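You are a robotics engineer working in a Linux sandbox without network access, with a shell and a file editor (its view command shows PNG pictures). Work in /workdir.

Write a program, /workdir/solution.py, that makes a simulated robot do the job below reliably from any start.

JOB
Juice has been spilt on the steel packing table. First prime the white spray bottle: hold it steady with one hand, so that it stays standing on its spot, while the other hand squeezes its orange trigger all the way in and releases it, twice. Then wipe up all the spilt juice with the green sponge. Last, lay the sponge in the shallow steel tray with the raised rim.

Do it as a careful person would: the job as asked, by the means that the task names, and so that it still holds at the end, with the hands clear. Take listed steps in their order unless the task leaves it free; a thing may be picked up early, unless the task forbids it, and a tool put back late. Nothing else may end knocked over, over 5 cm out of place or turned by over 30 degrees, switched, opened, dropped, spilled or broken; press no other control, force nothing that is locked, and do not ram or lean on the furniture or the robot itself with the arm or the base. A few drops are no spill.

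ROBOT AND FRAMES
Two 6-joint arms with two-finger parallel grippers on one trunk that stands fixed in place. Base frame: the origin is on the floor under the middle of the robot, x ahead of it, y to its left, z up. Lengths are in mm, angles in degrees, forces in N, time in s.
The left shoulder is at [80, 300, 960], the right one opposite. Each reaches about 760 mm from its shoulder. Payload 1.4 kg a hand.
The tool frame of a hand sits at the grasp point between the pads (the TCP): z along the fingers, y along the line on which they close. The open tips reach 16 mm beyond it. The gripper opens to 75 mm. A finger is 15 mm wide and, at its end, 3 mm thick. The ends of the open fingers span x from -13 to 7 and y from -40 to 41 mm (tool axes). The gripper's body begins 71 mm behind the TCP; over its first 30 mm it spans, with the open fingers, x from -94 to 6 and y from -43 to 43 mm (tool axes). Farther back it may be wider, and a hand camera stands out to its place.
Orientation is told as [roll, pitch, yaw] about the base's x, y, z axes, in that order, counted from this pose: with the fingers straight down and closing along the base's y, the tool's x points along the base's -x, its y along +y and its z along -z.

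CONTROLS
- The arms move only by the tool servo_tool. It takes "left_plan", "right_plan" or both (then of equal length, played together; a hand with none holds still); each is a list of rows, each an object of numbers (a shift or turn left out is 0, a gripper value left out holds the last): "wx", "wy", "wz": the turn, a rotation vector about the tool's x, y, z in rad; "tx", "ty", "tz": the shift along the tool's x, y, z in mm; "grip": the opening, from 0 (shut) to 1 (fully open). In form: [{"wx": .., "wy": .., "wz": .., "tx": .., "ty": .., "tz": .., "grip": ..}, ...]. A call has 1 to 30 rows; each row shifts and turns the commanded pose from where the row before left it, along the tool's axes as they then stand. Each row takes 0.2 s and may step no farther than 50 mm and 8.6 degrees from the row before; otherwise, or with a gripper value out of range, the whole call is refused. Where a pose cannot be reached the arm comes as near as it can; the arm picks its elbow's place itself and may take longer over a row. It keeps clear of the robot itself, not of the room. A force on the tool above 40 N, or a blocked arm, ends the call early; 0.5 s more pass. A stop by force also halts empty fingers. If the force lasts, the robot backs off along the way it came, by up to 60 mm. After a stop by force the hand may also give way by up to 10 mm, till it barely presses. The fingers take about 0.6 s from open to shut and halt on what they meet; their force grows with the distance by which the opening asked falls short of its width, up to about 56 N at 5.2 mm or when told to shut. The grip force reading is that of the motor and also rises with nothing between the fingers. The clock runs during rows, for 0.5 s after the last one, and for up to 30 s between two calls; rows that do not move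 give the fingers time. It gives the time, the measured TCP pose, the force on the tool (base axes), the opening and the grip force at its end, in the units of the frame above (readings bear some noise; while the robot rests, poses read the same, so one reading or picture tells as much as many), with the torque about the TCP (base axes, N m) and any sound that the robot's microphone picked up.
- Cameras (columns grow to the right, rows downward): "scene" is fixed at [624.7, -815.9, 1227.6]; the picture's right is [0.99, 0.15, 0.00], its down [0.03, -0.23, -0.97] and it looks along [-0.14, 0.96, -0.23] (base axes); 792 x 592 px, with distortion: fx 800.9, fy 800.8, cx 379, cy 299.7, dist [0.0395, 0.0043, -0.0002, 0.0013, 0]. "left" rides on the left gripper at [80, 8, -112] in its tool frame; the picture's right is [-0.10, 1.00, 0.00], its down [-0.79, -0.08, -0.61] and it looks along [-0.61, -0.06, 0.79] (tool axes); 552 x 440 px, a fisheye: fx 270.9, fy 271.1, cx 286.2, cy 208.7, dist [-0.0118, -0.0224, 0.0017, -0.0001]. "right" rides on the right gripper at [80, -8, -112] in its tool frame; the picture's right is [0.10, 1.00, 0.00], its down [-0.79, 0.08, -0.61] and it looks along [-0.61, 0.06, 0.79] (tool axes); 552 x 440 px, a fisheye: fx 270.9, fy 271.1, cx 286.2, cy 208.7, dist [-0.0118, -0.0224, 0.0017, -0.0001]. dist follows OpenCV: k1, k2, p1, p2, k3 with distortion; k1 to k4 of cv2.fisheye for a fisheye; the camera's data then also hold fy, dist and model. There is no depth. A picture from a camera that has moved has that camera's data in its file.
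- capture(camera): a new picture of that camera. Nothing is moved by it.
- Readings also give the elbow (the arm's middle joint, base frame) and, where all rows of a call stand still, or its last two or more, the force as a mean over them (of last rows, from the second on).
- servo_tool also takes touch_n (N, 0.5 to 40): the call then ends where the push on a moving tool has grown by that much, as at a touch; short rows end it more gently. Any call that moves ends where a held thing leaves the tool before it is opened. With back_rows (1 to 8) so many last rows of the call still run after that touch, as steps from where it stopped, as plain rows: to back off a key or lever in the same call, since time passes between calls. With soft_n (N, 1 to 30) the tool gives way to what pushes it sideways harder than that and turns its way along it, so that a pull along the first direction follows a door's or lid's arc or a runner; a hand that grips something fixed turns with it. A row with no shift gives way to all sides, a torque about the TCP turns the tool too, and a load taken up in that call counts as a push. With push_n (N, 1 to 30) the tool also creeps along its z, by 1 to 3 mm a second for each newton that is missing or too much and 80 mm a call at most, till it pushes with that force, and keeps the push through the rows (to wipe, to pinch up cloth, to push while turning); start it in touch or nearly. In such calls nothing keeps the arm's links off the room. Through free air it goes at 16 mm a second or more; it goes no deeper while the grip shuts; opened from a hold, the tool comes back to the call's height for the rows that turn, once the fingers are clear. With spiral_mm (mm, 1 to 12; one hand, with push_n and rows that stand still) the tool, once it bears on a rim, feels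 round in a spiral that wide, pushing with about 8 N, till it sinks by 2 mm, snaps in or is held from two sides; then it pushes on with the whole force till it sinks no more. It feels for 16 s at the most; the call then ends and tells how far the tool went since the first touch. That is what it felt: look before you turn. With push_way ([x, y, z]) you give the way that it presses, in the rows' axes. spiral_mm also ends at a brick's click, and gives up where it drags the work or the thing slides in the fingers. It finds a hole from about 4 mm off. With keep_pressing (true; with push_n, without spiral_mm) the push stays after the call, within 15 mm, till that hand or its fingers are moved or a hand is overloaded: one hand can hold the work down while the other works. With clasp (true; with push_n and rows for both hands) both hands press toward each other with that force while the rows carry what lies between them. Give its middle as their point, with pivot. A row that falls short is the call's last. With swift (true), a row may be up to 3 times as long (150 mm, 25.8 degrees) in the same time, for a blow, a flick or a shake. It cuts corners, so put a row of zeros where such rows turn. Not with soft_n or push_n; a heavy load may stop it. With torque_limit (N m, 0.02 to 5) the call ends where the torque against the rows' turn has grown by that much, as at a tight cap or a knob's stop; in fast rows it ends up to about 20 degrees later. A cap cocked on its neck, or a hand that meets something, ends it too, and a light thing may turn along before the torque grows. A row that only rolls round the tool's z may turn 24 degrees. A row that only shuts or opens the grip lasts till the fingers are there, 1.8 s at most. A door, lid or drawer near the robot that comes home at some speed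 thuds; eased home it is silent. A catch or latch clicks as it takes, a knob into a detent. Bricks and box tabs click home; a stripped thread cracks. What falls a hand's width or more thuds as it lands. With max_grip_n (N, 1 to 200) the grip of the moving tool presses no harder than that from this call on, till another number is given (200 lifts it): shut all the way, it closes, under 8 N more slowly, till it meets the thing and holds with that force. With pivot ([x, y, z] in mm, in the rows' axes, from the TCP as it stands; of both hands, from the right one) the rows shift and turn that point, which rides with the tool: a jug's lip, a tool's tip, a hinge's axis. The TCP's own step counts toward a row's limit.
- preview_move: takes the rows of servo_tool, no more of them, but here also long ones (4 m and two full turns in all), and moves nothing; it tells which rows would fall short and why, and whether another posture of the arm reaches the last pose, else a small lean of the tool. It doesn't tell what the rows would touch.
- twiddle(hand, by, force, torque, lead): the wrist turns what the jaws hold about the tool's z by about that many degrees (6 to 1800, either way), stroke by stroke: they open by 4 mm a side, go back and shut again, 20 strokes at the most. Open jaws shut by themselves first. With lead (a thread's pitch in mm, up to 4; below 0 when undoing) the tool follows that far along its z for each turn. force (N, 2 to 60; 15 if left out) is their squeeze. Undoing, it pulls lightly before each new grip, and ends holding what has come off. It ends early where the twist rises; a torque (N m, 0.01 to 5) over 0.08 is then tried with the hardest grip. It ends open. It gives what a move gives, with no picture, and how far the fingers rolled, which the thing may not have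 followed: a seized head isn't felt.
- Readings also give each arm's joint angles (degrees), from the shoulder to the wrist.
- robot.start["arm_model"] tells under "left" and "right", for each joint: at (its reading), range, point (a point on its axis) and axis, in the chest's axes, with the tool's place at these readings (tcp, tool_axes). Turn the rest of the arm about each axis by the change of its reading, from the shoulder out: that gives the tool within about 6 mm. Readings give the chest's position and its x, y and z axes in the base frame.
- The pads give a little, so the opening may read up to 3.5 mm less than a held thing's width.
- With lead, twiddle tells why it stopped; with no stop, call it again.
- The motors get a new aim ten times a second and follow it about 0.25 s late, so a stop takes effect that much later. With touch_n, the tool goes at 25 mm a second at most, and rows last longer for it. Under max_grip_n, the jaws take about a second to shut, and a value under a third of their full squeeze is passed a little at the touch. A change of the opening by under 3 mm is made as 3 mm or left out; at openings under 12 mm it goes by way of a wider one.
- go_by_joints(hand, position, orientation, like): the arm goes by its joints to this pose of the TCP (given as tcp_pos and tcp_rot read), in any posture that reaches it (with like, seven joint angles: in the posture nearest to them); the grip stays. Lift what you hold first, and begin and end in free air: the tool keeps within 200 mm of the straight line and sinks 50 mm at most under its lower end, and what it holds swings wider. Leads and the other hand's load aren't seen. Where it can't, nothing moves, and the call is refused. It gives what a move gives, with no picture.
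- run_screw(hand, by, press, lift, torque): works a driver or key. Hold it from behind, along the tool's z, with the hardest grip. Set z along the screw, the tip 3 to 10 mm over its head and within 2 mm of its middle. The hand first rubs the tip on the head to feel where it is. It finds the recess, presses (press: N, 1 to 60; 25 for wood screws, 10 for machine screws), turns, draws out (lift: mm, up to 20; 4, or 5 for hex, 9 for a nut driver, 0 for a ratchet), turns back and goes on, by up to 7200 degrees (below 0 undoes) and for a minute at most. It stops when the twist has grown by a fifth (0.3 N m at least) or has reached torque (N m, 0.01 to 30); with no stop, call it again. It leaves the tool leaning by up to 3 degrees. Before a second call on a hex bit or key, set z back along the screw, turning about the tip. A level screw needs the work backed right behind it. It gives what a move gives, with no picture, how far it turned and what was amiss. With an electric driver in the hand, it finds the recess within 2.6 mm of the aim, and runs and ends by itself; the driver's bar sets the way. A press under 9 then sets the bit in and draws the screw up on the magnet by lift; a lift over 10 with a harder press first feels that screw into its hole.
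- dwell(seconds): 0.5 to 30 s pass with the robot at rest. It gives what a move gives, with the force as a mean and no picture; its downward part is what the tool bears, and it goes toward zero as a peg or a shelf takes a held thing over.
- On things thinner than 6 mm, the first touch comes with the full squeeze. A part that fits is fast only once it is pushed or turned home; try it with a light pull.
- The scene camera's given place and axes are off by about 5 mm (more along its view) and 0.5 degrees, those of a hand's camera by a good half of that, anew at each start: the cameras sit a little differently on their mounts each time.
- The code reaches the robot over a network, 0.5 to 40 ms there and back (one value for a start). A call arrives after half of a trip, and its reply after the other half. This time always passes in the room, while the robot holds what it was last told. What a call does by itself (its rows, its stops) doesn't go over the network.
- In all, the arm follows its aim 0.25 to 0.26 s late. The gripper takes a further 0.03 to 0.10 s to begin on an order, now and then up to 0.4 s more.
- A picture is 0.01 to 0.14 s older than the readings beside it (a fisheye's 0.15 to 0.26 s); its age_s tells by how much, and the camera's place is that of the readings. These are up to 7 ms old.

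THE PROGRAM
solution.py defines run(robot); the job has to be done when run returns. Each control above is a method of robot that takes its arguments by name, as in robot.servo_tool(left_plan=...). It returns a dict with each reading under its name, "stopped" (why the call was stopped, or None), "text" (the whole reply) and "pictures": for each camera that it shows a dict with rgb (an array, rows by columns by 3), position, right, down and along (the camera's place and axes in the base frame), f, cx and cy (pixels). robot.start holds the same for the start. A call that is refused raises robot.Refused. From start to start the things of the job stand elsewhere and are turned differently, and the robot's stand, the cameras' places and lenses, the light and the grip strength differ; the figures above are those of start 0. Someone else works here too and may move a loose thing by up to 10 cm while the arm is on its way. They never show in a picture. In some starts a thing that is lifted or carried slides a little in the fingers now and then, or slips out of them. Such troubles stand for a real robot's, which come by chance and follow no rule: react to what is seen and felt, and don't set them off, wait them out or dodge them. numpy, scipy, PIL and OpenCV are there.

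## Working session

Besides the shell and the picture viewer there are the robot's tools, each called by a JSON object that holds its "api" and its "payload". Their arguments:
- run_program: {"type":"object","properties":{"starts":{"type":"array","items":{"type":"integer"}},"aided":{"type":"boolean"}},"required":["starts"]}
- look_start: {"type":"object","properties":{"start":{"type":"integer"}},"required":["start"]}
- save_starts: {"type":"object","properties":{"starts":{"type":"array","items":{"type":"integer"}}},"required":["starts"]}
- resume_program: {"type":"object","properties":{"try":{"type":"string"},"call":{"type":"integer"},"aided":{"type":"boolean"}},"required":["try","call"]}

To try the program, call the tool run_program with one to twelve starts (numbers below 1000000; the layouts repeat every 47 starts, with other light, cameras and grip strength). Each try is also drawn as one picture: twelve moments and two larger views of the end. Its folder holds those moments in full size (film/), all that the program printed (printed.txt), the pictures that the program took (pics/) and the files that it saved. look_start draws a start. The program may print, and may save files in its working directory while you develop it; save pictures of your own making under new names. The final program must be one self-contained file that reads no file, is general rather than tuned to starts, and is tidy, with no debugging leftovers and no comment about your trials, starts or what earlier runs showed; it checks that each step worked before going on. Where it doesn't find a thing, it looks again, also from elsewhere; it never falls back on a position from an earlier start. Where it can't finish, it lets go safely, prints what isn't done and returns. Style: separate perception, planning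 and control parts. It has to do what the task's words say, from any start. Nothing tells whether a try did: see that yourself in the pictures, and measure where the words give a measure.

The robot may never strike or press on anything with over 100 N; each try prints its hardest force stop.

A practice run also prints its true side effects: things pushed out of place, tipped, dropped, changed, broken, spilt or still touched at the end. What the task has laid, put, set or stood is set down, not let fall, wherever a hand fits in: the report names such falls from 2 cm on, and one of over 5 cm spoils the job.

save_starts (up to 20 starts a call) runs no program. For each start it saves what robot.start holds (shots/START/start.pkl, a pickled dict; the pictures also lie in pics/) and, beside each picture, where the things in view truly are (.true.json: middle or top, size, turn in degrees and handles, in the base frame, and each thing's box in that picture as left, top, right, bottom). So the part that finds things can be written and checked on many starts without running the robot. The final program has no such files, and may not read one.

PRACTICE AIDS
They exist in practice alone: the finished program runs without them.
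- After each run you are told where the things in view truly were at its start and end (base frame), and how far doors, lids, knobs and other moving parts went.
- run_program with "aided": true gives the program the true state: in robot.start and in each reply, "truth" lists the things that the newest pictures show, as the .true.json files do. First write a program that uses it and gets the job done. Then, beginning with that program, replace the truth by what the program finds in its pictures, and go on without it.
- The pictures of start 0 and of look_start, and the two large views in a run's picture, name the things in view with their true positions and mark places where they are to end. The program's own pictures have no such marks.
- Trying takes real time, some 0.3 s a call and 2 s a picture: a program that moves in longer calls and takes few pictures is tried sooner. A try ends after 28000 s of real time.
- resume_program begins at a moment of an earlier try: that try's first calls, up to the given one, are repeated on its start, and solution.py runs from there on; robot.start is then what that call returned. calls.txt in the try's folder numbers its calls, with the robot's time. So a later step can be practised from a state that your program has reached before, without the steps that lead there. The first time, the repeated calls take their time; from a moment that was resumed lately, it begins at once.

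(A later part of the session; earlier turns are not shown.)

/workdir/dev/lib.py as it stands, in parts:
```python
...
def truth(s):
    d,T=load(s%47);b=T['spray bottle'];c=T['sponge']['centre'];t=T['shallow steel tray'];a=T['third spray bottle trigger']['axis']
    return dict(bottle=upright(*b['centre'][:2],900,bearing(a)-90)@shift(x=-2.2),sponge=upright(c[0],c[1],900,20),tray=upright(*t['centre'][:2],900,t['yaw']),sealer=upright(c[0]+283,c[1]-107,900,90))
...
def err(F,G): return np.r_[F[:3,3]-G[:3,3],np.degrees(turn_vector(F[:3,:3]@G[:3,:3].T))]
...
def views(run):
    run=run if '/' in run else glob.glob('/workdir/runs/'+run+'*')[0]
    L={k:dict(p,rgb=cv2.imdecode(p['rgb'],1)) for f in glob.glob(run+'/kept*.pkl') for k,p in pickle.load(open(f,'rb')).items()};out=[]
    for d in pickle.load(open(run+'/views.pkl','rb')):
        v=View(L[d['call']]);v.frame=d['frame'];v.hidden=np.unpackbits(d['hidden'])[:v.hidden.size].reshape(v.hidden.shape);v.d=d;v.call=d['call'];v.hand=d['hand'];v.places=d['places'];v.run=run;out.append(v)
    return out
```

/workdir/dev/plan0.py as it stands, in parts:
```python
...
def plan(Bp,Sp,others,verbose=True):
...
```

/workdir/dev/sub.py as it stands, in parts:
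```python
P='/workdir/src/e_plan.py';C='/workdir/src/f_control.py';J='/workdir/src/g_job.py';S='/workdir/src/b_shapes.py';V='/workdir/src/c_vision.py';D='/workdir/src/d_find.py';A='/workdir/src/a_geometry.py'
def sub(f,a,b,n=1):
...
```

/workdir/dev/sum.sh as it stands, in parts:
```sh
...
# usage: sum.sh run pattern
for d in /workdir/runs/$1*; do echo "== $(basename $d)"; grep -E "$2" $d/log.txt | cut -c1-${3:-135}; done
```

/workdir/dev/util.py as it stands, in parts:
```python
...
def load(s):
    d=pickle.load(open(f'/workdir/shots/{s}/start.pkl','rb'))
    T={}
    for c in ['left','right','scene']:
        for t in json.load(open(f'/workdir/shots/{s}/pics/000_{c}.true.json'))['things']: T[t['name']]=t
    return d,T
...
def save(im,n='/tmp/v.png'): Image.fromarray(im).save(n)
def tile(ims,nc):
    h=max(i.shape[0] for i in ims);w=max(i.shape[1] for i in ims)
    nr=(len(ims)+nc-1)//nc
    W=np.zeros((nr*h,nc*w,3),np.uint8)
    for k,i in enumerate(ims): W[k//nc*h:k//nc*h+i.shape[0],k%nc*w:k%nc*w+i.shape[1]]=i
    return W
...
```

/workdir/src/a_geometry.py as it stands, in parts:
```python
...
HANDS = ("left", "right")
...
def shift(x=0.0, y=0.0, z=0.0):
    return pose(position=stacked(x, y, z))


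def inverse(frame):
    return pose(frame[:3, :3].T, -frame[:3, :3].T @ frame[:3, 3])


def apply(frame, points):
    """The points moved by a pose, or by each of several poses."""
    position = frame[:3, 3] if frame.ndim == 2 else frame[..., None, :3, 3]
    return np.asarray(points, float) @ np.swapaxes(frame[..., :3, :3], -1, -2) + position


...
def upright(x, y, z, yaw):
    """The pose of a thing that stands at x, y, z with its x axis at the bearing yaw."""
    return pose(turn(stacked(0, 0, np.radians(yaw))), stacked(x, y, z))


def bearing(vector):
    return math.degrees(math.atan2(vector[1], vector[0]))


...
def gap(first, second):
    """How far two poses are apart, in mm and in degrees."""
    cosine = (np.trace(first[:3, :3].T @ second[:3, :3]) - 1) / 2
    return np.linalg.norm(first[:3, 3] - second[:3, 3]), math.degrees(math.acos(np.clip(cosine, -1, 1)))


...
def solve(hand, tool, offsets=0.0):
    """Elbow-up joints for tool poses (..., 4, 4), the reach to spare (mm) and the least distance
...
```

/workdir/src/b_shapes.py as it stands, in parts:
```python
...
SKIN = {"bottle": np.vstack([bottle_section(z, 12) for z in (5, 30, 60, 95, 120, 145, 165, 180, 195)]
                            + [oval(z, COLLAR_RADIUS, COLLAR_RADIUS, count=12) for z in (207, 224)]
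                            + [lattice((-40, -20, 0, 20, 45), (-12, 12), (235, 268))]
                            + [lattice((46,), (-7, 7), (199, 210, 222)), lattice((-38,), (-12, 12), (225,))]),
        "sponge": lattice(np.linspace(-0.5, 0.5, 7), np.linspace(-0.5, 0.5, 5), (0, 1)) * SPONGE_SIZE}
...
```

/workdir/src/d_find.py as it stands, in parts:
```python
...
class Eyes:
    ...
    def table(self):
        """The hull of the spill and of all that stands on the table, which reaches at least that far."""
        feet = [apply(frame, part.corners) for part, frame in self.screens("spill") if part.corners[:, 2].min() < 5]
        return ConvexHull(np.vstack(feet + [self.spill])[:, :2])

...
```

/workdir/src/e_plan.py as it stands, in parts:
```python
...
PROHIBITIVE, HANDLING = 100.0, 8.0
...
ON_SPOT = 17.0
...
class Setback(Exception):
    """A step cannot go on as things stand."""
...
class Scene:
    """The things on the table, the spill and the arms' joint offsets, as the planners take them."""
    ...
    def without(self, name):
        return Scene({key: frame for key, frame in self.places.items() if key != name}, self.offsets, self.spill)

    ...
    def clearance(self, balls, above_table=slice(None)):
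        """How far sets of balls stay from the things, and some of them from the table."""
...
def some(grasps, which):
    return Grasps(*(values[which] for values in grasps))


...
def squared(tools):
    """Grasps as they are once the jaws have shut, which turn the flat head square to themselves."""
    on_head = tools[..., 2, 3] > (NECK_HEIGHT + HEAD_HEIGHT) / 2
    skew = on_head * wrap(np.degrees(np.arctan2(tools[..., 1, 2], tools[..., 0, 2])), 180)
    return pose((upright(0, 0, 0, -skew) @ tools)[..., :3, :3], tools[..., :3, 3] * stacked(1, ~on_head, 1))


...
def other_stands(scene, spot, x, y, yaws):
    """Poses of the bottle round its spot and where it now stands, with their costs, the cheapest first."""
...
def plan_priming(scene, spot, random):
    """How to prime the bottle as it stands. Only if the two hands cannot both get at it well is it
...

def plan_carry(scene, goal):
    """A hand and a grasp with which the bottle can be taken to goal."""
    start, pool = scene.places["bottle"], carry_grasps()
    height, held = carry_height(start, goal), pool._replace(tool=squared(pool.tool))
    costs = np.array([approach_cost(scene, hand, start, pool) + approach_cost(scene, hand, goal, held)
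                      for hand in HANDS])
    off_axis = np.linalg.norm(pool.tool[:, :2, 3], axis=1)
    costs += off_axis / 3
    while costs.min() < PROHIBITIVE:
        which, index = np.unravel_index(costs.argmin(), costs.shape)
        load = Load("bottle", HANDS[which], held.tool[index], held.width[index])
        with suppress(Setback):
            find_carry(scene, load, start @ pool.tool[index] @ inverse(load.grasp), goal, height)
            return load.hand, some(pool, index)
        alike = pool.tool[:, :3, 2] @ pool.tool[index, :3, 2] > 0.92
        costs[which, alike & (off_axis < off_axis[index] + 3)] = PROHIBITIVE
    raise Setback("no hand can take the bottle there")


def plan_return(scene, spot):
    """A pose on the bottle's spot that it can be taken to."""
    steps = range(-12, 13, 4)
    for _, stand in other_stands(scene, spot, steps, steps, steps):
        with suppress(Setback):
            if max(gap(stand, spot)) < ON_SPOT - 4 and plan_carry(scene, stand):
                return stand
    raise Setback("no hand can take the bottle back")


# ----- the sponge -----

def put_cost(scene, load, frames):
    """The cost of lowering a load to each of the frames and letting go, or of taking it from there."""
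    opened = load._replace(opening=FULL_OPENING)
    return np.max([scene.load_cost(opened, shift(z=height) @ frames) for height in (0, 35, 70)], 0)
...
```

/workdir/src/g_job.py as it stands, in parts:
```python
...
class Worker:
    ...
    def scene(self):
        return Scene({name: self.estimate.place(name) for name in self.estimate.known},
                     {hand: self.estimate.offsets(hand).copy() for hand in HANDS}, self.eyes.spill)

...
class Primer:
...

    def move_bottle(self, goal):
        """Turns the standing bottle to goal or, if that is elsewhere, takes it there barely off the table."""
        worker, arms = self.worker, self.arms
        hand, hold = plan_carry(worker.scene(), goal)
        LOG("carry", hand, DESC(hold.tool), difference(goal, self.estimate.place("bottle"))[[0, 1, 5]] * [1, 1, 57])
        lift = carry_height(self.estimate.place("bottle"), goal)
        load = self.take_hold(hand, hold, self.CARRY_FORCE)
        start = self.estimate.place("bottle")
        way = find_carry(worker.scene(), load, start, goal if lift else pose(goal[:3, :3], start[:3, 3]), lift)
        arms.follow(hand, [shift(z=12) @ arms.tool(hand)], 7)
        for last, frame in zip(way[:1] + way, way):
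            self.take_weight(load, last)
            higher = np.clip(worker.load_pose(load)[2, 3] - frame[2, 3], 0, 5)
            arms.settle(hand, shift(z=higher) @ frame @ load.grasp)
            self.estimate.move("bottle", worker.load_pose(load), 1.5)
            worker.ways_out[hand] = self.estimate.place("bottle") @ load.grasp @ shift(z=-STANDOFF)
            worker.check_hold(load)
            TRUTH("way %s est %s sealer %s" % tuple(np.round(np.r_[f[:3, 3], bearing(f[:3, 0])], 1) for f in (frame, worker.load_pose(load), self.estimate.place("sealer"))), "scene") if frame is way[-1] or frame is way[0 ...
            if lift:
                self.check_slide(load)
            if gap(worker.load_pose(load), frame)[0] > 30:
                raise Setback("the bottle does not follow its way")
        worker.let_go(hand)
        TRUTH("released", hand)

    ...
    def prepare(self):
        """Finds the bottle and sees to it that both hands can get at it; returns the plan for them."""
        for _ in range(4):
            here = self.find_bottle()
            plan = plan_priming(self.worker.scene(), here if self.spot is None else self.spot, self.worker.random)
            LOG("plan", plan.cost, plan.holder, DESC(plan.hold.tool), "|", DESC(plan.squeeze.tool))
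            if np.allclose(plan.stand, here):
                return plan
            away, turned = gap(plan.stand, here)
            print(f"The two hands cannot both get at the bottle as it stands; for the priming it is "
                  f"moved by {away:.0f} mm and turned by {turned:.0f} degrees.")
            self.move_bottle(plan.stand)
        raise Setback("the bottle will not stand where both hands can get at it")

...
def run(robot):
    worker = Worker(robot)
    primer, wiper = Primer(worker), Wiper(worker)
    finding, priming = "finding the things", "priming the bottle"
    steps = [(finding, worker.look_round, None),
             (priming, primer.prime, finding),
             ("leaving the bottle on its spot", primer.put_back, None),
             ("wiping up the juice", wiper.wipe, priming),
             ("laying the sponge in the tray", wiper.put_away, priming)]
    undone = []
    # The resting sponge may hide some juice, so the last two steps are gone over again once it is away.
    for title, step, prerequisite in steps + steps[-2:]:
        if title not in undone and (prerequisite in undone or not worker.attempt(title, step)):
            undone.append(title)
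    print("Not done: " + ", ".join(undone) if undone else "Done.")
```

```bash
cd /workdir && cat dev/lib.py dev/keep.py && sed -n 1,166p src/b_shapes.py
```

```text
import sys,glob as _g
for _f in sorted(_g.glob('/workdir/src/[a-z]_*.py')): exec(compile(open(_f).read(),_f,'exec'))
from util import load,pics,snum,save,tile,allstarts,pickle,glob,rect,grid
np.set_printoptions(precision=1,suppress=True,linewidth=200)
def rd(r,h): return pose(Rotation.from_euler('xyz',r[h+'_tcp_rot'],degrees=True).as_matrix()@FINGERS_DOWN,r[h+'_tcp_pos'])
def rq(r,h): return np.radians(np.delete(r[h+'_joint angles'],2))
def mkview(c,p,r):
    v=View(p)
    for h in HANDS:
        C,R=arm_balls(h,rq(r,h),r[h+'_width']);v.hide(C,R+(4 if h==c else 18))
    return v
def truth(s):
    d,T=load(s%47);b=T['spray bottle'];c=T['sponge']['centre'];t=T['shallow steel tray'];a=T['third spray bottle trigger']['axis']
    return dict(bottle=upright(*b['centre'][:2],900,bearing(a)-90)@shift(x=-2.2),sponge=upright(c[0],c[1],900,20),tray=upright(*t['centre'][:2],900,t['yaw']),sealer=upright(c[0]+283,c[1]-107,900,90))
def draw(v,items,sc=3,pad=25,box=None):
    im=cv2.resize(v.rgb,None,fx=sc,fy=sc,interpolation=cv2.INTER_CUBIC);A=[]
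    for parts,F in items:
        P,_,o=outline(parts,apply(inverse(F),v.eye),max(1.2,2*np.linalg.norm(apply(F,parts[-1].corners[0])-v.eye)/v.focal[0]));px=v.project(apply(F,P));px=px[v.shows(px)];A.append(px)
        for x,y in px: cv2.circle(im,(int(round((x+.5)*sc-.5)),int(round((y+.5)*sc-.5))),1,(0,255,255) if parts[0].colour not in('blue','green') else (255,0,255),-1)
    A=np.vstack(A)
    if len(A) and pad is not None:
        lo=np.maximum(A.min(0)-pad,0).astype(int)*sc;hi=(A.max(0)+pad).astype(int)*sc;im=im[lo[1]:hi[1],lo[0]:hi[0]]
    return im[::-1,::-1]
def err(F,G): return np.r_[F[:3,3]-G[:3,3],np.degrees(turn_vector(F[:3,:3]@G[:3,:3].T))]
def jac(h,q):
    T=forward(h,q)[0];return np.array([err(forward(h,q+1e-4*e)[0],T) for e in np.eye(6)]).T/np.degrees(1e-4)
def calview(c,p,r):
    v=mkview(c,p,r);w,I=square_up(v,np.eye(3),4. if c!='scene' else .6)
    if c=='scene': v.frame=pose(turn(w)@v.frame[:3,:3],v.eye);v.doubt=(6,.2);return v
    q=rq(r,c);T=forward(c,q)[0];M=inverse(T)@v.frame;dq=np.zeros(6)
    for i in range(3):
        e=np.degrees(turn_vector(turn(w)@T[:3,:3]@forward(c,q+dq)[0][:3,:3].T));dq[3:]+=np.radians(np.linalg.solve(jac(c,q+dq)[3:,3:],e))
    v.tool=forward(c,q+dq)[0];v.frame=v.tool@M;v.doubt=(6,.3);v.dq=dq;return v
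def fitsz(im,w,h):
    s=min(w/im.shape[1],h/im.shape[0]);return cv2.resize(im,None,fx=s,fy=s,interpolation=cv2.INTER_AREA)
def LOG(*a): print(*a)
def views(run):
    run=run if '/' in run else glob.glob('/workdir/runs/'+run+'*')[0]
    L={k:dict(p,rgb=cv2.imdecode(p['rgb'],1)) for f in glob.glob(run+'/kept*.pkl') for k,p in pickle.load(open(f,'rb')).items()};out=[]
    for d in pickle.load(open(run+'/views.pkl','rb')):
        v=View(L[d['call']]);v.frame=d['frame'];v.hidden=np.unpackbits(d['hidden'])[:v.hidden.size].reshape(v.hidden.shape);v.d=d;v.call=d['call'];v.hand=d['hand'];v.places=d['places'];v.run=run;out.append(v)
    return out
"""store the hand pictures of a run in small files, so that they outlast a restart"""
from lib import *
import os
for run in sorted(sum([glob.glob('/workdir/runs/'+a+'*') for a in sys.argv[1:]],[])):
    if not os.path.exists(run+'/log.pkl'): continue
    L=pickle.load(open(run+'/log.pkl','rb'));P={}
    for d in pickle.load(open(run+'/views.pkl','rb')):
        p=dict(L[d['call']][2]['pictures'][d['hand']]);p['rgb']=cv2.imencode('.png',p['rgb'])[1];P[d['call']]=p
    K=sorted(P)
    for i in range(0,len(K),60): pickle.dump({k:P[k] for k in K[i:i+60]},open(run+'/kept%d.pkl'%i,'wb'))

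# =============================================================================
# SHAPES: the things and the hand, each in its own frame
# =============================================================================

TABLE_Z = 900.0
WORK_X, WORK_Y = (260.0, 960.0), (-520.0, 420.0)

# The bottle's x axis points along its nozzle. Rows: height, half width, half thickness.
BOTTLE_PROFILE = np.array([(0, 45, 21.5), (6, 53.7, 29.8), (92, 53.6, 29.6), (101, 52.3, 28.9), (110, 49.8, 27.4),
                           (120, 44.8, 24.8), (134, 37.4, 20.7), (158, 24.6, 20.7), (168, 19.4, 18.7),
                           (180, 13.8, 13.8)], float)
NECK_RADIUS, COLLAR_RADIUS = 13.8, 16.7
NECK_HEIGHT, HEAD_HEIGHT = 187, 255
TRIGGER_KNEE, TRIGGER_STROKE = np.array([47.7, 0.0, 219.0]), 12.0
SPONGE_SIZE = np.array([89.0, 59.0, 32.0])
TRAY_SIZE, TRAY_FLOOR = np.array([212.0, 162.0, 22.0]), 4.0


class Part:
    """A convex piece of one colour."""

    def __init__(self, colour, corners):
        hull = ConvexHull(np.asarray(corners, float))
        self.colour = colour
        self.corners = hull.points[hull.vertices]
        self.faces = np.unique(hull.equations.round(5), axis=0)

    def moved(self, frame):
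        return Part(self.colour, apply(frame, self.corners))

    def entry(self, origin, rays):
        """Where rays from origin enter the piece, in ray lengths; infinite if they miss it."""
        rate = rays @ self.faces[:, :3].T
        length = -(self.faces[:, :3] @ origin + self.faces[:, 3]) / np.where(np.abs(rate) < 1e-9, 1e-9, rate)
        near = np.where(rate <= -1e-9, length, -np.inf).max(1)
        far = np.where(rate > -1e-9, length, np.inf).min(1)
        return np.where((near < far) & (far > 0), near, np.inf)


def oval(z, half_x, half_y, squareness=2.0, count=32):
    angle = np.linspace(0, 2 * math.pi, count, endpoint=False)
    cos, sin = np.cos(angle), np.sin(angle)
    radius = (np.abs(cos) ** squareness + np.abs(sin) ** squareness) ** (-1 / squareness)
    return np.column_stack([half_x * radius * cos, half_y * radius * sin, np.full(count, float(z))])


def bottle_section(z, count=32):
    half_x, half_y = (np.interp(z, BOTTLE_PROFILE[:, 0], BOTTLE_PROFILE[:, i]) for i in (1, 2))
    return oval(z, half_x, half_y, np.interp(z, (140, 172), (2.47, 2.0)), count)


def drum(colour, radius, low, high):
    return Part(colour, np.vstack([oval(z, radius, radius) for z in (low, high)]))


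def slab(colour, side_view, half_width):
    return Part(colour, [(x, y, z) for x, z in side_view for y in (-half_width, half_width)])


def block(colour, low, high):
    return Part(colour, [(x, y, z) for x in (low[0], high[0]) for y in (low[1], high[1]) for z in (low[2], high[2])])


def rounded(part, radius):
    """The part grown by radius, with its edges bevelled."""
    return Part(part.colour, (part.corners[:, None] + radius * np.vstack([np.eye(3), -np.eye(3)])).reshape(-1, 3))


BOTTLE_FIXED = [
    Part("white", np.vstack([bottle_section(z) for z in BOTTLE_PROFILE[:7, 0]])),
    Part("white", np.vstack([bottle_section(z) for z in BOTTLE_PROFILE[6:, 0]])),
    drum("white", NECK_RADIUS, 170, 207),
    rounded(slab("white", [(-19.3, 238.4), (43, 251.3), (40.6, 266.7), (-22.4, 262.8), (-27.7, 260.2)], 9.4), 3),
    rounded(slab("white", [(-19.3, 238.4), (-27.7, 260.2), (-37.5, 232.2), (-36.3, 228.2)], 9.4), 3),
    drum("orange", COLLAR_RADIUS, 207, 224.7),
    drum("orange", 10.9, 224.7, 236),
    rounded(block("orange", (44, -6.6, 251.8), (56.8, 6.6, 265)), 1.5),
]
TRIGGER = [rounded(slab("orange", [(34.1, 243.2), (39.5, 243), (46.2, 218.9), (40.4, 219.6)], 5.7), 1.5),
           rounded(slab("orange", [(46.2, 218.9), (40.4, 219.6), (42.6, 201), (39.8, 200.8)], 5.7), 1.5)]
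BOTTLE = BOTTLE_FIXED + TRIGGER
WHITE_PARTS, ORANGE_PARTS = slice(0, 5), slice(5, None)
HEAD_SECTION = oval(HEAD_HEIGHT, 38, 12.4, 12, 96) + (7, 0, 0)

SPONGE = [rounded(block("green", (-41.4, -26.8, 4.5), (41.4, 26.8, 29.2)), 3)]

# Points on the surfaces of the things that are carried.
SKIN = {"bottle": np.vstack([bottle_section(z, 12) for z in (5, 30, 60, 95, 120, 145, 165, 180, 195)]
                            + [oval(z, COLLAR_RADIUS, COLLAR_RADIUS, count=12) for z in (207, 224)]
                            + [lattice((-40, -20, 0, 20, 45), (-12, 12), (235, 268))]
                            + [lattice((46,), (-7, 7), (199, 210, 222)), lattice((-38,), (-12, 12), (225,))]),
        "sponge": lattice(np.linspace(-0.5, 0.5, 7), np.linspace(-0.5, 0.5, 5), (0, 1)) * SPONGE_SIZE}


def rim_line(half_x, half_y, radius, z):
    """Points on the four corners and four sides of a rounded rectangle (8, n, 3) and their outward directions."""
    centres = np.array([(1, 1, 1), (-1, 1, 1), (-1, -1, 1), (1, -1, 1)]) * (half_x - radius, half_y - radius, z)
    share = np.linspace(0, 1, 24)[:, None]
    cores, angles = [], []
    for index, (centre, following) in enumerate(zip(centres, np.roll(centres, -1, 0))):
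        cores += [centre + 0 * share, centre + share * (following - centre)]
        angles += [(index + share) * math.pi / 2, (index + 1 + 0 * share) * math.pi / 2]
    outward = np.concatenate([np.cos(angles), np.sin(angles), 0 * np.array(angles)], -1)
    return np.array(cores) + radius * outward, outward


TRAY = [block("light", side * np.array(corner), TRAY_SIZE * (side / 2, side / 2, 1))
        for corner in ((91, -81, 0), (-106, 66, 0)) for side in (-1, 1)]
TRAY_RIM, TRAY_RIM_OUTWARD = rim_line(TRAY_SIZE[0] / 2 - 5, TRAY_SIZE[1] / 2 - 5, 24.0, TRAY_SIZE[2])

# The bag sealer beside the bottle; its x axis runs from the hinge to the raised handle.
SEALER = [
    block("blue", (-221, -56, 0), (105, 12, 31)),
    block("blue", (-221, -56, 31), (-151, -9, 74.5)),
    block("blue", (-221, -12, 31), (-204, 12, 74.5)),
    slab("blue", [(-174, 31), (104, 143.5), (95, 162), (-181, 52)], 11.3),
    rounded(slab("dark", [(113, 179), (185, 209), (180, 220), (107, 188.5)], 4.6), 6),
]

SEALER_LINK = [slab("blue", [(95, 162), (104, 143.5), (122, 180), (108, 192)], 8)]

# The open fingers in the tool frame, from three cross sections each.
FINGER_SECTIONS = [[(5, 38, 17), (5, 40.3, 17), (-3.3, 37.7, 13.8)],
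                   [(6.4, 37.7, -12), (6.4, 44, -12), (-18.6, 37.7, -0.8)],
                   [(8.5, 37.7, -54), (8.5, 58.8, -54), (-36.2, 37.7, -27.1)]]
OPEN_FINGERS = [Part("dark", np.array(first + second) * (1, side, 1))
                for side in (-1, 1) for first, second in zip(FINGER_SECTIONS, FINGER_SECTIONS[1:])]


def finger_balls():
    """Balls (x, y, z, radius) that fill both shut fingers, in the tool frame."""
    balls = []
    for side in (-1, 1):
        for z, edge, fin in [(14, 5, -6), (6, 6, -13), (-5, 7, -21), (-18, 9, -30), (-32, 11, -41),
                             (-45, 12, -58), (-59, 13, -92)]:
            radius = max(2.5, 1.5 + 0.155 * (16 - z))
            count = max(2, math.ceil((edge - fin - 2 * radius) / max(1.5 * radius, 7)) + 1)
            balls += [(x, side * radius, z, radius) for x in np.linspace(edge - radius, fin + radius, count)]
    return balls


HAND_BALLS = np.array(finger_balls()
                      + [(x, y, -78, 12) for x in np.linspace(-84, -4, 5) for y in np.linspace(-33, 33, 4)]
                      + [(2, y, -62, 9) for y in np.linspace(-33, 33, 7)]
                      + [(-44, 0, z, 31) for z in (-105, -130, -155, -175)] + [(-82, 0, -98, 18)]
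                      + [(x, 0, -122, 8) for x in (0, 20, 40, 60)] + [(88, 0, -121, 21)], float)
FINGERS = slice(0, len(finger_balls()))
BEHIND_FINGERS = slice(FINGERS.stop, None)


def hand_balls(tool, opening):
    """Centres (..., n, 3) and radii (n) of balls that fill fingers, palm and camera."""
    centres = apply(tool, HAND_BALLS[:, :3])
    half = np.asarray(opening, float)[..., None, None] / 2 * np.sign(HAND_BALLS[FINGERS, 1:2])
    centres[..., FINGERS, :] += half * tool[..., None, :3, 1]
    return centres, HAND_BALLS[:, 3]


def arm_balls(hand, joints, opening):
    """The hand's balls, and those of the wrist and the forearm."""
    tool, points = forward(hand, joints)
    centres, radii = hand_balls(tool, opening)
    elbow, bend, motor = points[..., 1:2, :], points[..., 2:3, :], points[..., 3:4, :]
    forearm = bend + (elbow - bend) * np.linspace(0, 1, 6)[:, None]
    return np.concatenate([centres, motor, forearm], -2), np.r_[radii, 42, 40, 36, 36, 36, 36, 45]
```

```bash
cd /workdir/dev && export OMP_NUM_THREADS=1 OPENBLAS_NUM_THREADS=1 && cat > t66.py <<'E'
from lib import *
V=views('038_start344')
print([v.call for v in V])
ims=[]
for v in V:
    if v.call in (50,67,71,221,234,237,275,326,339,372,385,465):
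        g=inverse(v.places['bottle'])@v.d['tools']['left']
        print(v.call,np.round(g[:3,3],1),np.round(apply(g,[[0,0,16]]),1))
        im=v.rgb[::-1,::-1][60:300,150:400].copy();im=cv2.resize(im,None,fx=1.6,fy=1.6);cv2.putText(im,str(v.call),(5,20),0,.7,(255,0,0),2);ims.append(im)
save(tile(ims,4))
E
python3 t66.py
```

```text
[5, 6, 9, 10, 12, 15, 17, 20, 21, 23, 26, 28, 31, 38, 41, 47, 50, 67, 71, 73, 75, 79, 82, 84, 86, 88, 90, 92, 94, 97, 100, 102, 106, 115, 116, 119, 121, 123, 125, 127, 131, 134, 137, 141, 143, 145, 149, 152, 156, 160, 170, 181, 191, 192, 195, 197, 199, 201, 205, 211, 214, 218, 221, 234, 237, 246, 247, 250, 252, 254, 256, 259, 263, 268, 272, 275, 294, 295, 298, 300, 302, 304, 307, 314, 319, 323, 326, 339, 348, 349, 352, 354, 356, 358, 361, 364, 367, 369, 372, 385, 394, 395, 398, 400, 402, 404, 406, 410, 415, 417, 420, 440, 441, 444, 446, 448, 450, 454, 457, 459, 461, 465, 479, 482, 484, 487, 489, 491, 493, 495, 497, 500, 502, 505, 509, 513, 522, 523, 525]
50 [ 39.   -2.5 253.5] [[ 23.9  -2.7 258.8]]
67 [ 35.6   0.3 261.1] [[ 20.5   0.2 266.1]]
71 [ 38.5  -0.8 269.9] [[ 23.3  -0.9 275. ]]
221 [ 39.4   2.1 254.1] [[ 24.8   2.1 260.7]]
234 [ 37.7  -1.8 269.9] [[ 23.   -1.9 276.2]]
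237 [ 40.4   0.4 269.6] [[ 25.8   0.4 276.2]]
275 [ 40.2   2.7 251.8] [[ 25.6   2.9 258.3]]
326 [ 39.6   2.2 250.4] [[ 25.    2.3 256.9]]
339 [ 39.6   0.  266.4] [[ 24.9  -0.3 272.7]]
372 [ 39.4   0.2 249. ] [[ 24.3   0.2 254.4]]
385 [ 34.9   1.5 264.3] [[ 19.7   1.2 269.3]]
465 [ 39.8  -0.8 254.1] [[ 24.8  -0.8 259.7]]
```

View /tmp/v.png

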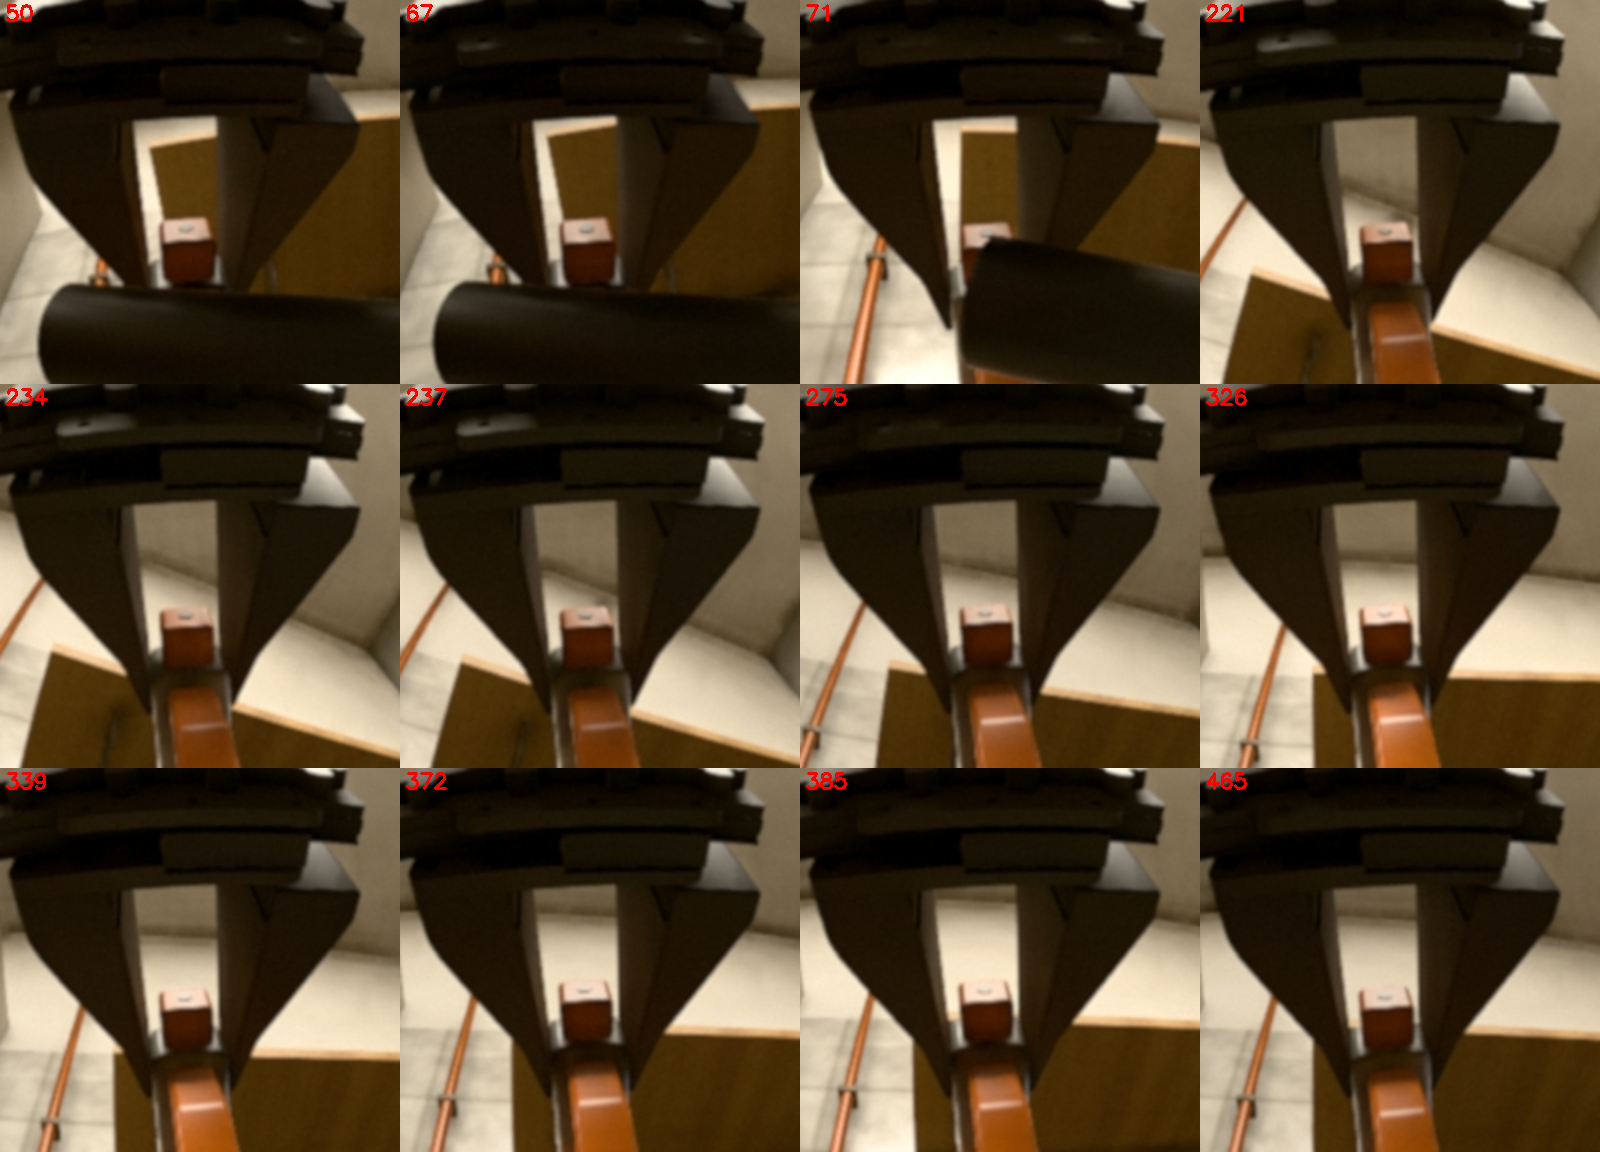

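```bash
cd /workdir/dev && export OMP_NUM_THREADS=1 OPENBLAS_NUM_THREADS=1 && cat > t67.py <<'E'
from lib import *
import os
for run in sorted(glob.glob('/workdir/runs/*')):
    if not os.path.exists(run+'/log.txt') or not os.path.exists(run+'/views.pkl'): continue
    L=open(run+'/log.txt').read().split('\n')
    try: V=pickle.load(open(run+'/views.pkl','rb'))
    except Exception: continue
    for i,l in enumerate(L):
        if ' carry ' in l:
            hold=None;end=''
            for m in L[i+1:]:
                if ' hold ' in m and hold is None: hold=m
                if 'SETBACK' in m: end=m;break
                if 'sealer' in m and 'TRUTH' not in m: end=' '.join(m.split()[:2])+' ok';break
            if hold is None: continue
            c=int(hold.split()[0]);d=[d for d in V if d['call']>=c]
            if not d: continue
            d=d[0];h='left' if 'left' in l else 'right'
            g=inverse(d['places']['bottle'])@d['tools'][h]
            mv=np.array(l[l.index('[')+1:l.index(']')].split(),float) if '[' in l else np.zeros(3)
            if np.hypot(*mv[:2])<4: continue
            tip=apply(g,[[0,0,16]])[0]
            print(run[14:],h[0],'az%4d'%bearing(g[:3,2]),'dip%3d'%-np.degrees(np.arcsin(g[2,2])),'tip',tip[[0,2]],'F',hold.split()[-1],'mv%4d'%np.hypot(*mv[:2]),'t',hold.split()[1],'->',end.replace('SETBACK','').replace('priming the bottle','').replace('leaving the bottle on its spot','')[:70])
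E
python3 t67.py
```

```text
014_start144 l az -29 dip 12 tip [ 12.6 180.6] F 25.8 mv   8 t 63s -> 64 108s ok
014_start144 l az -30 dip-11 tip [ 12.1 183.7] F 29.4 mv   8 t 144s -> 122 186s ok
014_start146 l az -19 dip 12 tip [ 16.  180.9] F 28.9 mv   5 t 231s -> 196 272s ok
014_start150 l az 120 dip  0 tip [ -1.8 164.2] F 30.8 mv   8 t 63s -> 50 88s ok
014_start150 l az 119 dip  0 tip [ -1.6 163.9] F 30.8 mv  10 t 237s -> 190 270s ok
014_start154 l az -79 dip 11 tip [  2.5 163.7] F 28.0 mv   5 t 224s -> 178 249s ok
014_start154 l az -79 dip 11 tip [  3.9 165. ] F 27.5 mv   5 t 281s -> 232 320s ok
015_start135 l az 179 dip-12 tip [-14.4 183.8] F 30.3 mv 116 t 62s -> 71 103s ok
015_start135 l az 179 dip-11 tip [-14.6 181.6] F 30.2 mv 100 t 238s -> 215 280s ok
015_start142 l az  -8 dip-11 tip [-10.6 251.5] F 29.5 mv 148 t 62s -> 59 87s ok
016_start142 l az -10 dip  0 tip [-19.3 120. ] F 27.8 mv 148 t 68s -> 52 88s   the bottle is not in the hand
016_start142 l az  -9 dip  0 tip [-18.4 118.8] F 29.2 mv 152 t 135s -> 97 154s   the bottle is not in the hand
016_start142 l az   0 dip  0 tip [-13.2 137.5] F 29.6 mv 155 t 204s -> 140 220s   the bottle is not in the hand
016_start142 l az   0 dip  0 tip [ -5.1 137.1] F 30.1 mv 150 t 276s -> 192 297s   row 1 steps farther than a row can; nothing moved
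016_start142 l az   0 dip  0 tip [ 13.7 133.2] F 30.5 mv 122 t 357s -> 247 375s   the bottle is not in the hand
016_start73 l az -89 dip  0 tip [ -1.1 165.1] F 26.6 mv  35 t 70s -> 52 82s   the bottle is not in the hand
016_start73 l az -89 dip  0 tip [ -0.2 163.2] F 26.1 mv  26 t 128s -> 95 145s   the bottle is not in the hand
016_start73 l az -90 dip  0 tip [  0.3 166. ] F 25.9 mv  23 t 190s -> 136 205s   the bottle is not in the hand
016_start73 l az -89 dip  0 tip [  0.2 164.7] F 27.8 mv  23 t 251s -> 174 262s   the bottle is not in the hand
017_start142 l az -11 dip-23 tip [-13.6 258.5] F 32.8 mv 152 t 51s -> 86 111s ok
017_start142 l az -19 dip-24 tip [-13.  258.9] F 30.2 mv 148 t 244s -> 189 249s   the bottle is not in the hand
017_start142 l az -10 dip-23 tip [-13.2 258. ] F 30.1 mv 137 t 295s -> 275 355s ok
017_start73 l az -80 dip  0 tip [  2.4 186.7] F 31.5 mv  35 t 52s -> 68 91s ok
017_start73 l az -79 dip  0 tip [  2.1 188.2] F 32.6 mv  37 t 229s -> 206 270s ok
017_start77 l az 100 dip-11 tip [ -2.9 186.1] F 34.3 mv  16 t 53s -> 68 97s ok
017_start77 l az 100 dip-12 tip [ -2.6 188.6] F 33.8 mv  17 t 413s -> 332 455s ok
019_start142 l az  -8 dip-12 tip [-13.3 255.1] F 33.1 mv 148 t 93s -> 109 160s ok
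019_start142 l az -19 dip-23 tip [-12.  256.7] F 29.7 mv 151 t 298s -> 262 346s ok
019_start218 l az  99 dip-12 tip [ -1.6 188.8] F 32.6 mv  16 t 66s -> 72 110s ok
019_start221 l az  90 dip-11 tip [ -0.1 188.3] F 31.2 mv  22 t 68s -> 66 103s ok
019_start73 l az -80 dip  0 tip [  2.4 186.2] F 32.3 mv  35 t 66s -> 70 105s ok
019_start73 l az -80 dip  0 tip [  1.5 187.4] F 32.4 mv  23 t 307s -> 259 347s ok
020_start304 l az -10 dip-23 tip [-14.  254.5] F 31.8 mv 148 t 58s -> 80 120s ok
020_start304 l az -10 dip-23 tip [-13.7 256.5] F 31.3 mv 150 t 255s -> 221 315s ok
020_start308 l az -80 dip  0 tip [  2.5 186.6] F 31.8 mv  35 t 56s -> 62 96s ok
020_start308 l az -79 dip-11 tip [  2.9 186.4] F 32.6 mv   9 t 179s -> 135 192s   the bottle is not in the hand
020_start308 l az -79 dip  0 tip [  2.2 188.3] F 32.0 mv  71 t 235s -> 193 278s ok
020_start308 l az -80 dip-11 tip [  2.5 189. ] F 32.6 mv  17 t 361s -> 277 396s ok
020_start308 l az -80 dip  0 tip [  2.7 185.8] F 32.7 mv  32 t 525s -> 403 566s ok
021_start308 l az -80 dip  0 tip [  2.1 186.9] F 31.8 mv  35 t 59s -> 62 101s ok
021_start308 l az -80 dip-11 tip [  2.7 188.7] F 32.3 mv  12 t 197s -> 149 231s ok
021_start308 l az -79 dip-11 tip [  3.4 188.9] F 32.5 mv  13 t 263s -> 195 298s ok
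021_start308 l az -80 dip  0 tip [  2.8 186.6] F 32.3 mv  33 t 438s -> 321 480s ok
021_start312 l az  99 dip-11 tip [ -3.3 187.9] F 32.7 mv  24 t 65s -> 68 109s ok
021_start312 l az 100 dip-11 tip [ -3.4 187.9] F 34.6 mv  20 t 238s -> 196 281s ok
021_start315 l az  90 dip-11 tip [  0.4 188.6] F 32.0 mv  22 t 58s -> 55 92s ok
021_start315 l az  90 dip-12 tip [ -0.2 188.8] F 31.0 mv  21 t 215s -> 168 250s ok
021_start316 l az -79 dip-12 tip [  1.8 189.3] F 33.6 mv  16 t 56s -> 56 95s ok
021_start316 l az -79 dip-11 tip [  2.6 187.3] F 33.6 mv  14 t 215s -> 173 256s ok
021_start321 l az   0 dip-12 tip [ 13.6 258. ] F 35.6 mv 144 t 60s -> 83 125s ok
021_start321 l az   0 dip-12 tip [ 13.9 188.9] F 35.5 mv  35 t 159s -> 130 190s ok
021_start321 l az   0 dip-11 tip [  5.8 256.3] F 35.9 mv 152 t 313s -> 260 364s ok
026_start323 l az-179 dip-12 tip [-14.8 188.9] F 36.3 mv 116 t 67s -> 83 118s ok
026_start323 l az 179 dip-11 tip [-14.6 187.5] F 35.9 mv 109 t 263s -> 245 325s ok
026_start323 l az-179 dip-11 tip [-12.6 187.4] F 33.5 mv  85 t 358s -> 303 400s ok
026_start329 l az -89 dip  0 tip [  0.5 187.3] F 33.8 mv  13 t 224s -> 194 268s ok
026_start330 l az -19 dip-23 tip [-14.4 255.5] F 30.2 mv 167 t 71s -> 71 126s ok
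026_start330 l az  -9 dip-11 tip [-11.2 255.6] F 29.6 mv 178 t 268s -> 229 325s ok
027_start308 l az -75 dip  0 tip [  4.6 186.5] F 31.9 mv  43 t 60s -> 74 105s ok
027_start308 l az -74 dip  0 tip [  3.9 187.2] F 32.2 mv  38 t 254s -> 228 295s ok
027_start312 l az  99 dip-12 tip [ -2.3 186.3] F 33.0 mv  24 t 61s -> 69 106s ok
027_start312 l az  95 dip  0 tip [ -2.2 185.4] F 34.4 mv  17 t 255s -> 229 301s ok
027_start323 l az 179 dip-12 tip [-14.8 189.7] F 37.0 mv 116 t 68s -> 86 113s ok
027_start323 l az-179 dip-12 tip [-13.4 188.8] F 33.8 mv 105 t 250s -> 238 291s ok
027_start324 l az  -4 dip-15 tip [-12.6 257.3] F 33.7 mv 164 t 65s -> 107 132s ok
027_start324 l az   0 dip-15 tip [ -7.7 255.3] F 35.7 mv 145 t 278s -> 294 341s ok
027_start330 l az  -4 dip-16 tip [-13.6 256.8] F 29.9 mv 148 t 67s -> 54 80s   the bottle is not in the hand
027_start330 l az   0 dip-12 tip [ 14.9 254. ] F 30.5 mv 120 t 140s -> 149 192s ok
027_start330 l az -60 dip-12 tip [  7.  189.7] F 30.9 mv  48 t 234s -> 218 276s ok
027_start330 l az -15 dip-15 tip [-13.4 255.8] F 34.0 mv 157 t 393s -> 372 454s ok
028_start323 l az 179 dip-12 tip [-12.6 190. ] F 34.3 mv 113 t 58s -> 87 110s ok
028_start323 l az 179 dip-11 tip [-14.2 187. ] F 36.4 mv 105 t 240s -> 252 292s ok
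028_start324 l az   0 dip-16 tip [-12.2 256.6] F 34.8 mv 164 t 63s -> 104 138s ok
028_start324 l az   0 dip-16 tip [ -7.7 258.4] F 34.0 mv 152 t 267s -> 248 297s   the bottle has slid in the fingers
028_start324 l az  -4 dip-15 tip [-10.8 256. ] F 34.1 mv 118 t 342s -> 334 412s ok
028_start330 l az -13 dip-15 tip [-13.5 255.3] F 29.9 mv 163 t 97s -> 104 169s ok
028_start330 l az  -3 dip-16 tip [-12.5 258. ] F 30.0 mv 167 t 300s -> 230 309s   the bottle is not in the hand
028_start330 l az  -5 dip-15 tip [-13.  256.9] F 29.5 mv 168 t 353s -> 317 409s ok
029_start341 l az  -4 dip  0 tip [ 14. 253.] F 41.7 mv  80 t 51s -> 77 107s ok
029_start341 l az  -4 dip  0 tip [ 14.6 256.5] F 41.4 mv  68 t 234s -> 226 282s ok
029_start344 l az 175 dip-19 tip [ 25.1 257.7] F 42.8 mv 167 t 67s -> 104 148s ok
029_start344 l az-179 dip-15 tip [ 23.2 255.3] F 43.4 mv 166 t 274s -> 236 299s   the bottle has slid in the fingers
029_start344 l az 175 dip-19 tip [ 24.5 257.7] F 42.5 mv 124 t 353s -> 336 437s ok
037_start344 l az 176 dip-19 tip [ 23.  256.8] F 42.7 mv 161 t 63s -> 88 133s   the bottle has slid in the fingers
037_start344 l az 164 dip-20 tip [ 26.3 257.1] F 43.6 mv 161 t 282s -> 212 282s   the bottle has moved
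037_start344 l az 165 dip-16 tip [ 25.4 258.3] F 43.2 mv 164 t 324s -> 257 340s   the bottle is not in the hand
038_start344 l az-179 dip-19 tip [ 23.9 258.8] F 43.1 mv 170 t 109s -> 116 189s ok
038_start344 l az 179 dip-24 tip [ 24.8 260.7] F 42.7 mv 178 t 312s -> 238 332s   the bottle is not in the hand
038_start344 l az 179 dip-24 tip [ 25.6 258.3] F 41.9 mv 168 t 380s -> 286 394s   the bottle is not in the hand
038_start344 l az 179 dip-23 tip [ 25.  256.9] F 41.6 mv 167 t 446s -> 340 461s   the bottle is not in the hand
038_start344 l az-179 dip-19 tip [ 24.3 254.4] F 43.2 mv 156 t 505s -> 386 520s   the bottle is not in the hand
038_start344 l az 179 dip-19 tip [ 25.  256.4] F 43.6 mv 150 t 566s -> 432 580s   the bottle is not in the hand
038_start344 l az-179 dip-20 tip [ 24.8 259.7] F 44.6 mv 146 t 624s -> 523 695s ok
038_start351 l az   0 dip-15 tip [-15.1 262. ] F 42.7 mv 148 t 77s -> 63 96s   the bottle does not come off the table
038_start351 l az   0 dip-16 tip [ -1.1 256.7] F 43.8 mv 139 t 148s -> 126 180s   the bottle has slid in the fingers
038_start351 l az   0 dip-17 tip [  7.4 259. ] F 44.3 mv 137 t 239s -> 231 317s ok
038_start351 l az   0 dip-20 tip [-11.9 259.3] F 41.4 mv 152 t 454s -> 354 466s   the bottle is not in the hand
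038_start351 l az   0 dip-21 tip [-12.3 258.4] F 42.1 mv 148 t 518s -> 452 588s ok
038_start371 l az   0 dip -9 tip [-13.4 247.7] F 43.3 mv 142 t 67s -> 113 149s ok
038_start371 l az   0 dip-15 tip [-10.9 252.3] F 43.5 mv 145 t 279s -> 288 358s ok
038_start377 l az   0 dip-16 tip [-11.9 257.9] F 50.1 mv 152 t 56s -> 85 114s   the bottle has slid in the fingers
038_start377 l az   0 dip-19 tip [-13.  257.8] F 50.0 mv 162 t 249s -> 256 317s ok
```

```bash
cd /workdir && cp -r src old/src_v7 && python3 - <<'E'
import re
p='src/e_plan.py';s=open(p).read()
s=s.replace('''def plan_carry(scene, goal):
    """A hand and a grasp with which the bottle can be taken to goal."""''','''Carry = namedtuple("Carry", "cost goal hand hold")


def plan_carry(scene, goal):
    """A hand and a grasp with which the bottle can be taken to goal."""''')
s=s.replace('''            return load.hand, some(pool, index)
''','''            return Carry(costs.min(), goal, load.hand, some(pool, index))
''')
old=s[s.index('def plan_return'):s.index('# ----- the sponge -----')]
new='''def plan_return(scene, spot):
    """How to take the bottle back to its spot, where a few millimetres may allow a firmer grasp."""
    steps, best, least = range(-12, 13, 6), None, PROHIBITIVE
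    for cost, stand in other_stands(scene, spot, steps, steps, (-10, 0, 10)):
        with suppress(Setback):
            if cost + 2 < least and max(gap(stand, spot)) < ON_SPOT - 4:
                carry = plan_carry(scene, stand)
                if cost + carry.cost < least:
                    best, least = carry, cost + carry.cost
    if not best:
        raise Setback("no hand can take the bottle back")
    return best


'''
s=s.replace(old,new);open(p,'w').write(s)
p='src/g_job.py';s=open(p).read()
s=s.replace('''    def move_bottle(self, goal):
        """Turns the standing bottle to goal or, if that is elsewhere, takes it there barely off the table."""
        worker, arms = self.worker, self.arms
        hand, hold = plan_carry(worker.scene(), goal)
''','''    def move_bottle(self, carry):
        """Turns the standing bottle to its goal or, if that is elsewhere, takes it there barely off the table."""
        worker, arms = self.worker, self.arms
        _, goal, hand, hold = carry
''')
s=s.replace("self.move_bottle(plan.stand)","self.move_bottle(plan_carry(self.worker.scene(), plan.stand))")
open(p,'w').write(s)
E
cd dev && export OMP_NUM_THREADS=1 OPENBLAS_NUM_THREADS=1 && cat > t68.py <<'E'
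from lib import *
import time
def LOG(*a): pass
def desc(T): z=T[:3,2];return 'az%d dip%d x%d z%d'%(round(bearing(z)),round(-np.degrees(np.arcsin(z[2]))),T[0,3],T[2,3])
for s in map(int,sys.argv[2:]):
  for k in range(int(sys.argv[1])):
    R=np.random.default_rng(s*10+k);T=truth(s);n=k>0
    T['bottle']=shift(*R.normal(0,3,2)*n)@T['bottle']@upright(0,0,0,R.normal(0,1.5)*n);T['sealer']=shift(*R.normal(0,2,2)*n)@T['sealer']
    off={h:np.radians(R.normal(0,1,6)*[.5,1.1,.9,2.1,1.5,2.1])*n for h in HANDS};sp=np.array([[T['sponge'][0,3]+100,T['sponge'][1,3]-150,900.]])
    sc=Scene(dict(T),off,sp);b=T['bottle'];t=time.time();o='%d/%d '%(s,k)
    cl=lambda F: sc.without('bottle').clearance((apply(F[None],SKIN['bottle']),0),slice(0))[0]
    try:
        p=plan_priming(sc,b,R)
        if np.allclose(p.stand,b): print(o,'in place');continue
        c=plan_carry(sc,p.stand);o+='%s %s %s c%.1f %.0fs'%(err(p.stand,b)[[0,1,5]],c.hand,desc(c.hold.tool),c.cost,time.time()-t);t=time.time()
        s2=Scene(dict(T,bottle=p.stand),off,sp);c=plan_return(s2,b);r=c.goal;o+=' | back %s %s %s c%.1f clear %.0f (spot %.0f) spare %.0f'%(err(r,b)[[0,1,5]],c.hand,desc(c.hold.tool),c.cost,cl(r),cl(b),solve(c.hand,r@squared(c.hold.tool))[1])
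    except Setback as e: o+=' FAIL '+str(e)
    print(o,'%.0fs'%(time.time()-t),flush=True)
E
(timeout 560 python3 t68.py 3 15 1 > /tmp/a.txt 2>&1 & timeout 560 python3 t68.py 3 22 42 > /tmp/b.txt 2>&1; wait); cat /tmp/a.txt /tmp/b.txt
```

```text
15/0 [-160.  -60.  -45.] left az175 dip-16 x33 z252 c19.2 13s | back [  6.   0. -10.] left az-180 dip-16 x39 z252 c18.7 clear 9 (spot 3) spare 10 1s
15/1 [-140.  -80.  -45.] left az-180 dip-20 x39 z252 c17.9 8s | back [ 12.   0. -10.] left az-180 dip-16 x39 z252 c18.4 clear 7 (spot 0) spare 11 0s
15/2 [-140.  -80.  -45.] left az-180 dip-20 x32 z252 c17.6 8s | back [  6.   0. -10.] left az-180 dip-16 x39 z252 c17.8 clear 6 (spot 0) spare 14 1s
1/0 [-140.  -48.   30.] left az-5 dip-16 x-23 z252 c15.7 2s | back [ -6.   6. -10.] left az0 dip-16 x-16 z252 c10.7 clear 7 (spot 11) spare 10 3s
1/1 [-140.  -60.   30.] left az-5 dip-12 x-28 z253 c17.5 2s | back [ -6.   6. -10.] left az0 dip-12 x-17 z253 c11.7 clear 10 (spot 13) spare 5 3s
1/2 [-140.  -60.   30.] left az-5 dip-16 x-23 z252 c15.8 2s | back [ -6.   6. -10.] left az0 dip-16 x-16 z252 c10.6 clear 6 (spot 10) spare 10 3s
22/0 [-140.  -48.   15.] left az-15 dip-16 x-24 z252 c24.3 5s | back [ -6.   0. -10.] left az0 dip-16 x-23 z252 c13.5 clear 7 (spot 9) spare 6 2s
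22/1 [-140.  -48.   15.] left az-10 dip-20 x-28 z252 c23.4 2s | back [-12.   0. -10.] left az0 dip-16 x-16 z252 c11.4 clear 6 (spot 10) spare 5 2s
22/2 [-140.  -48.   15.] left az-15 dip-16 x-24 z252 c25.4 2s | back [-12.   0. -10.] left az0 dip-16 x-16 z252 c11.8 clear 5 (spot 12) spare 5 2s
42/0 [-140.  -24.   45.] left az-5 dip-12 x-28 z253 c17.6 2s | back [ -6.   6. -10.] left az0 dip-12 x-23 z253 c12.9 clear 8 (spot 10) spare 8 3s
42/1 [-140.  -32.   45.] left az0 dip-16 x-27 z252 c17.5 2s | back [ -6.   6. -10.] left az0 dip-16 x-23 z252 c13.5 clear 8 (spot 11) spare 10 3s
42/2  FAIL no way was found for both hands to get at the bottle 7s
```

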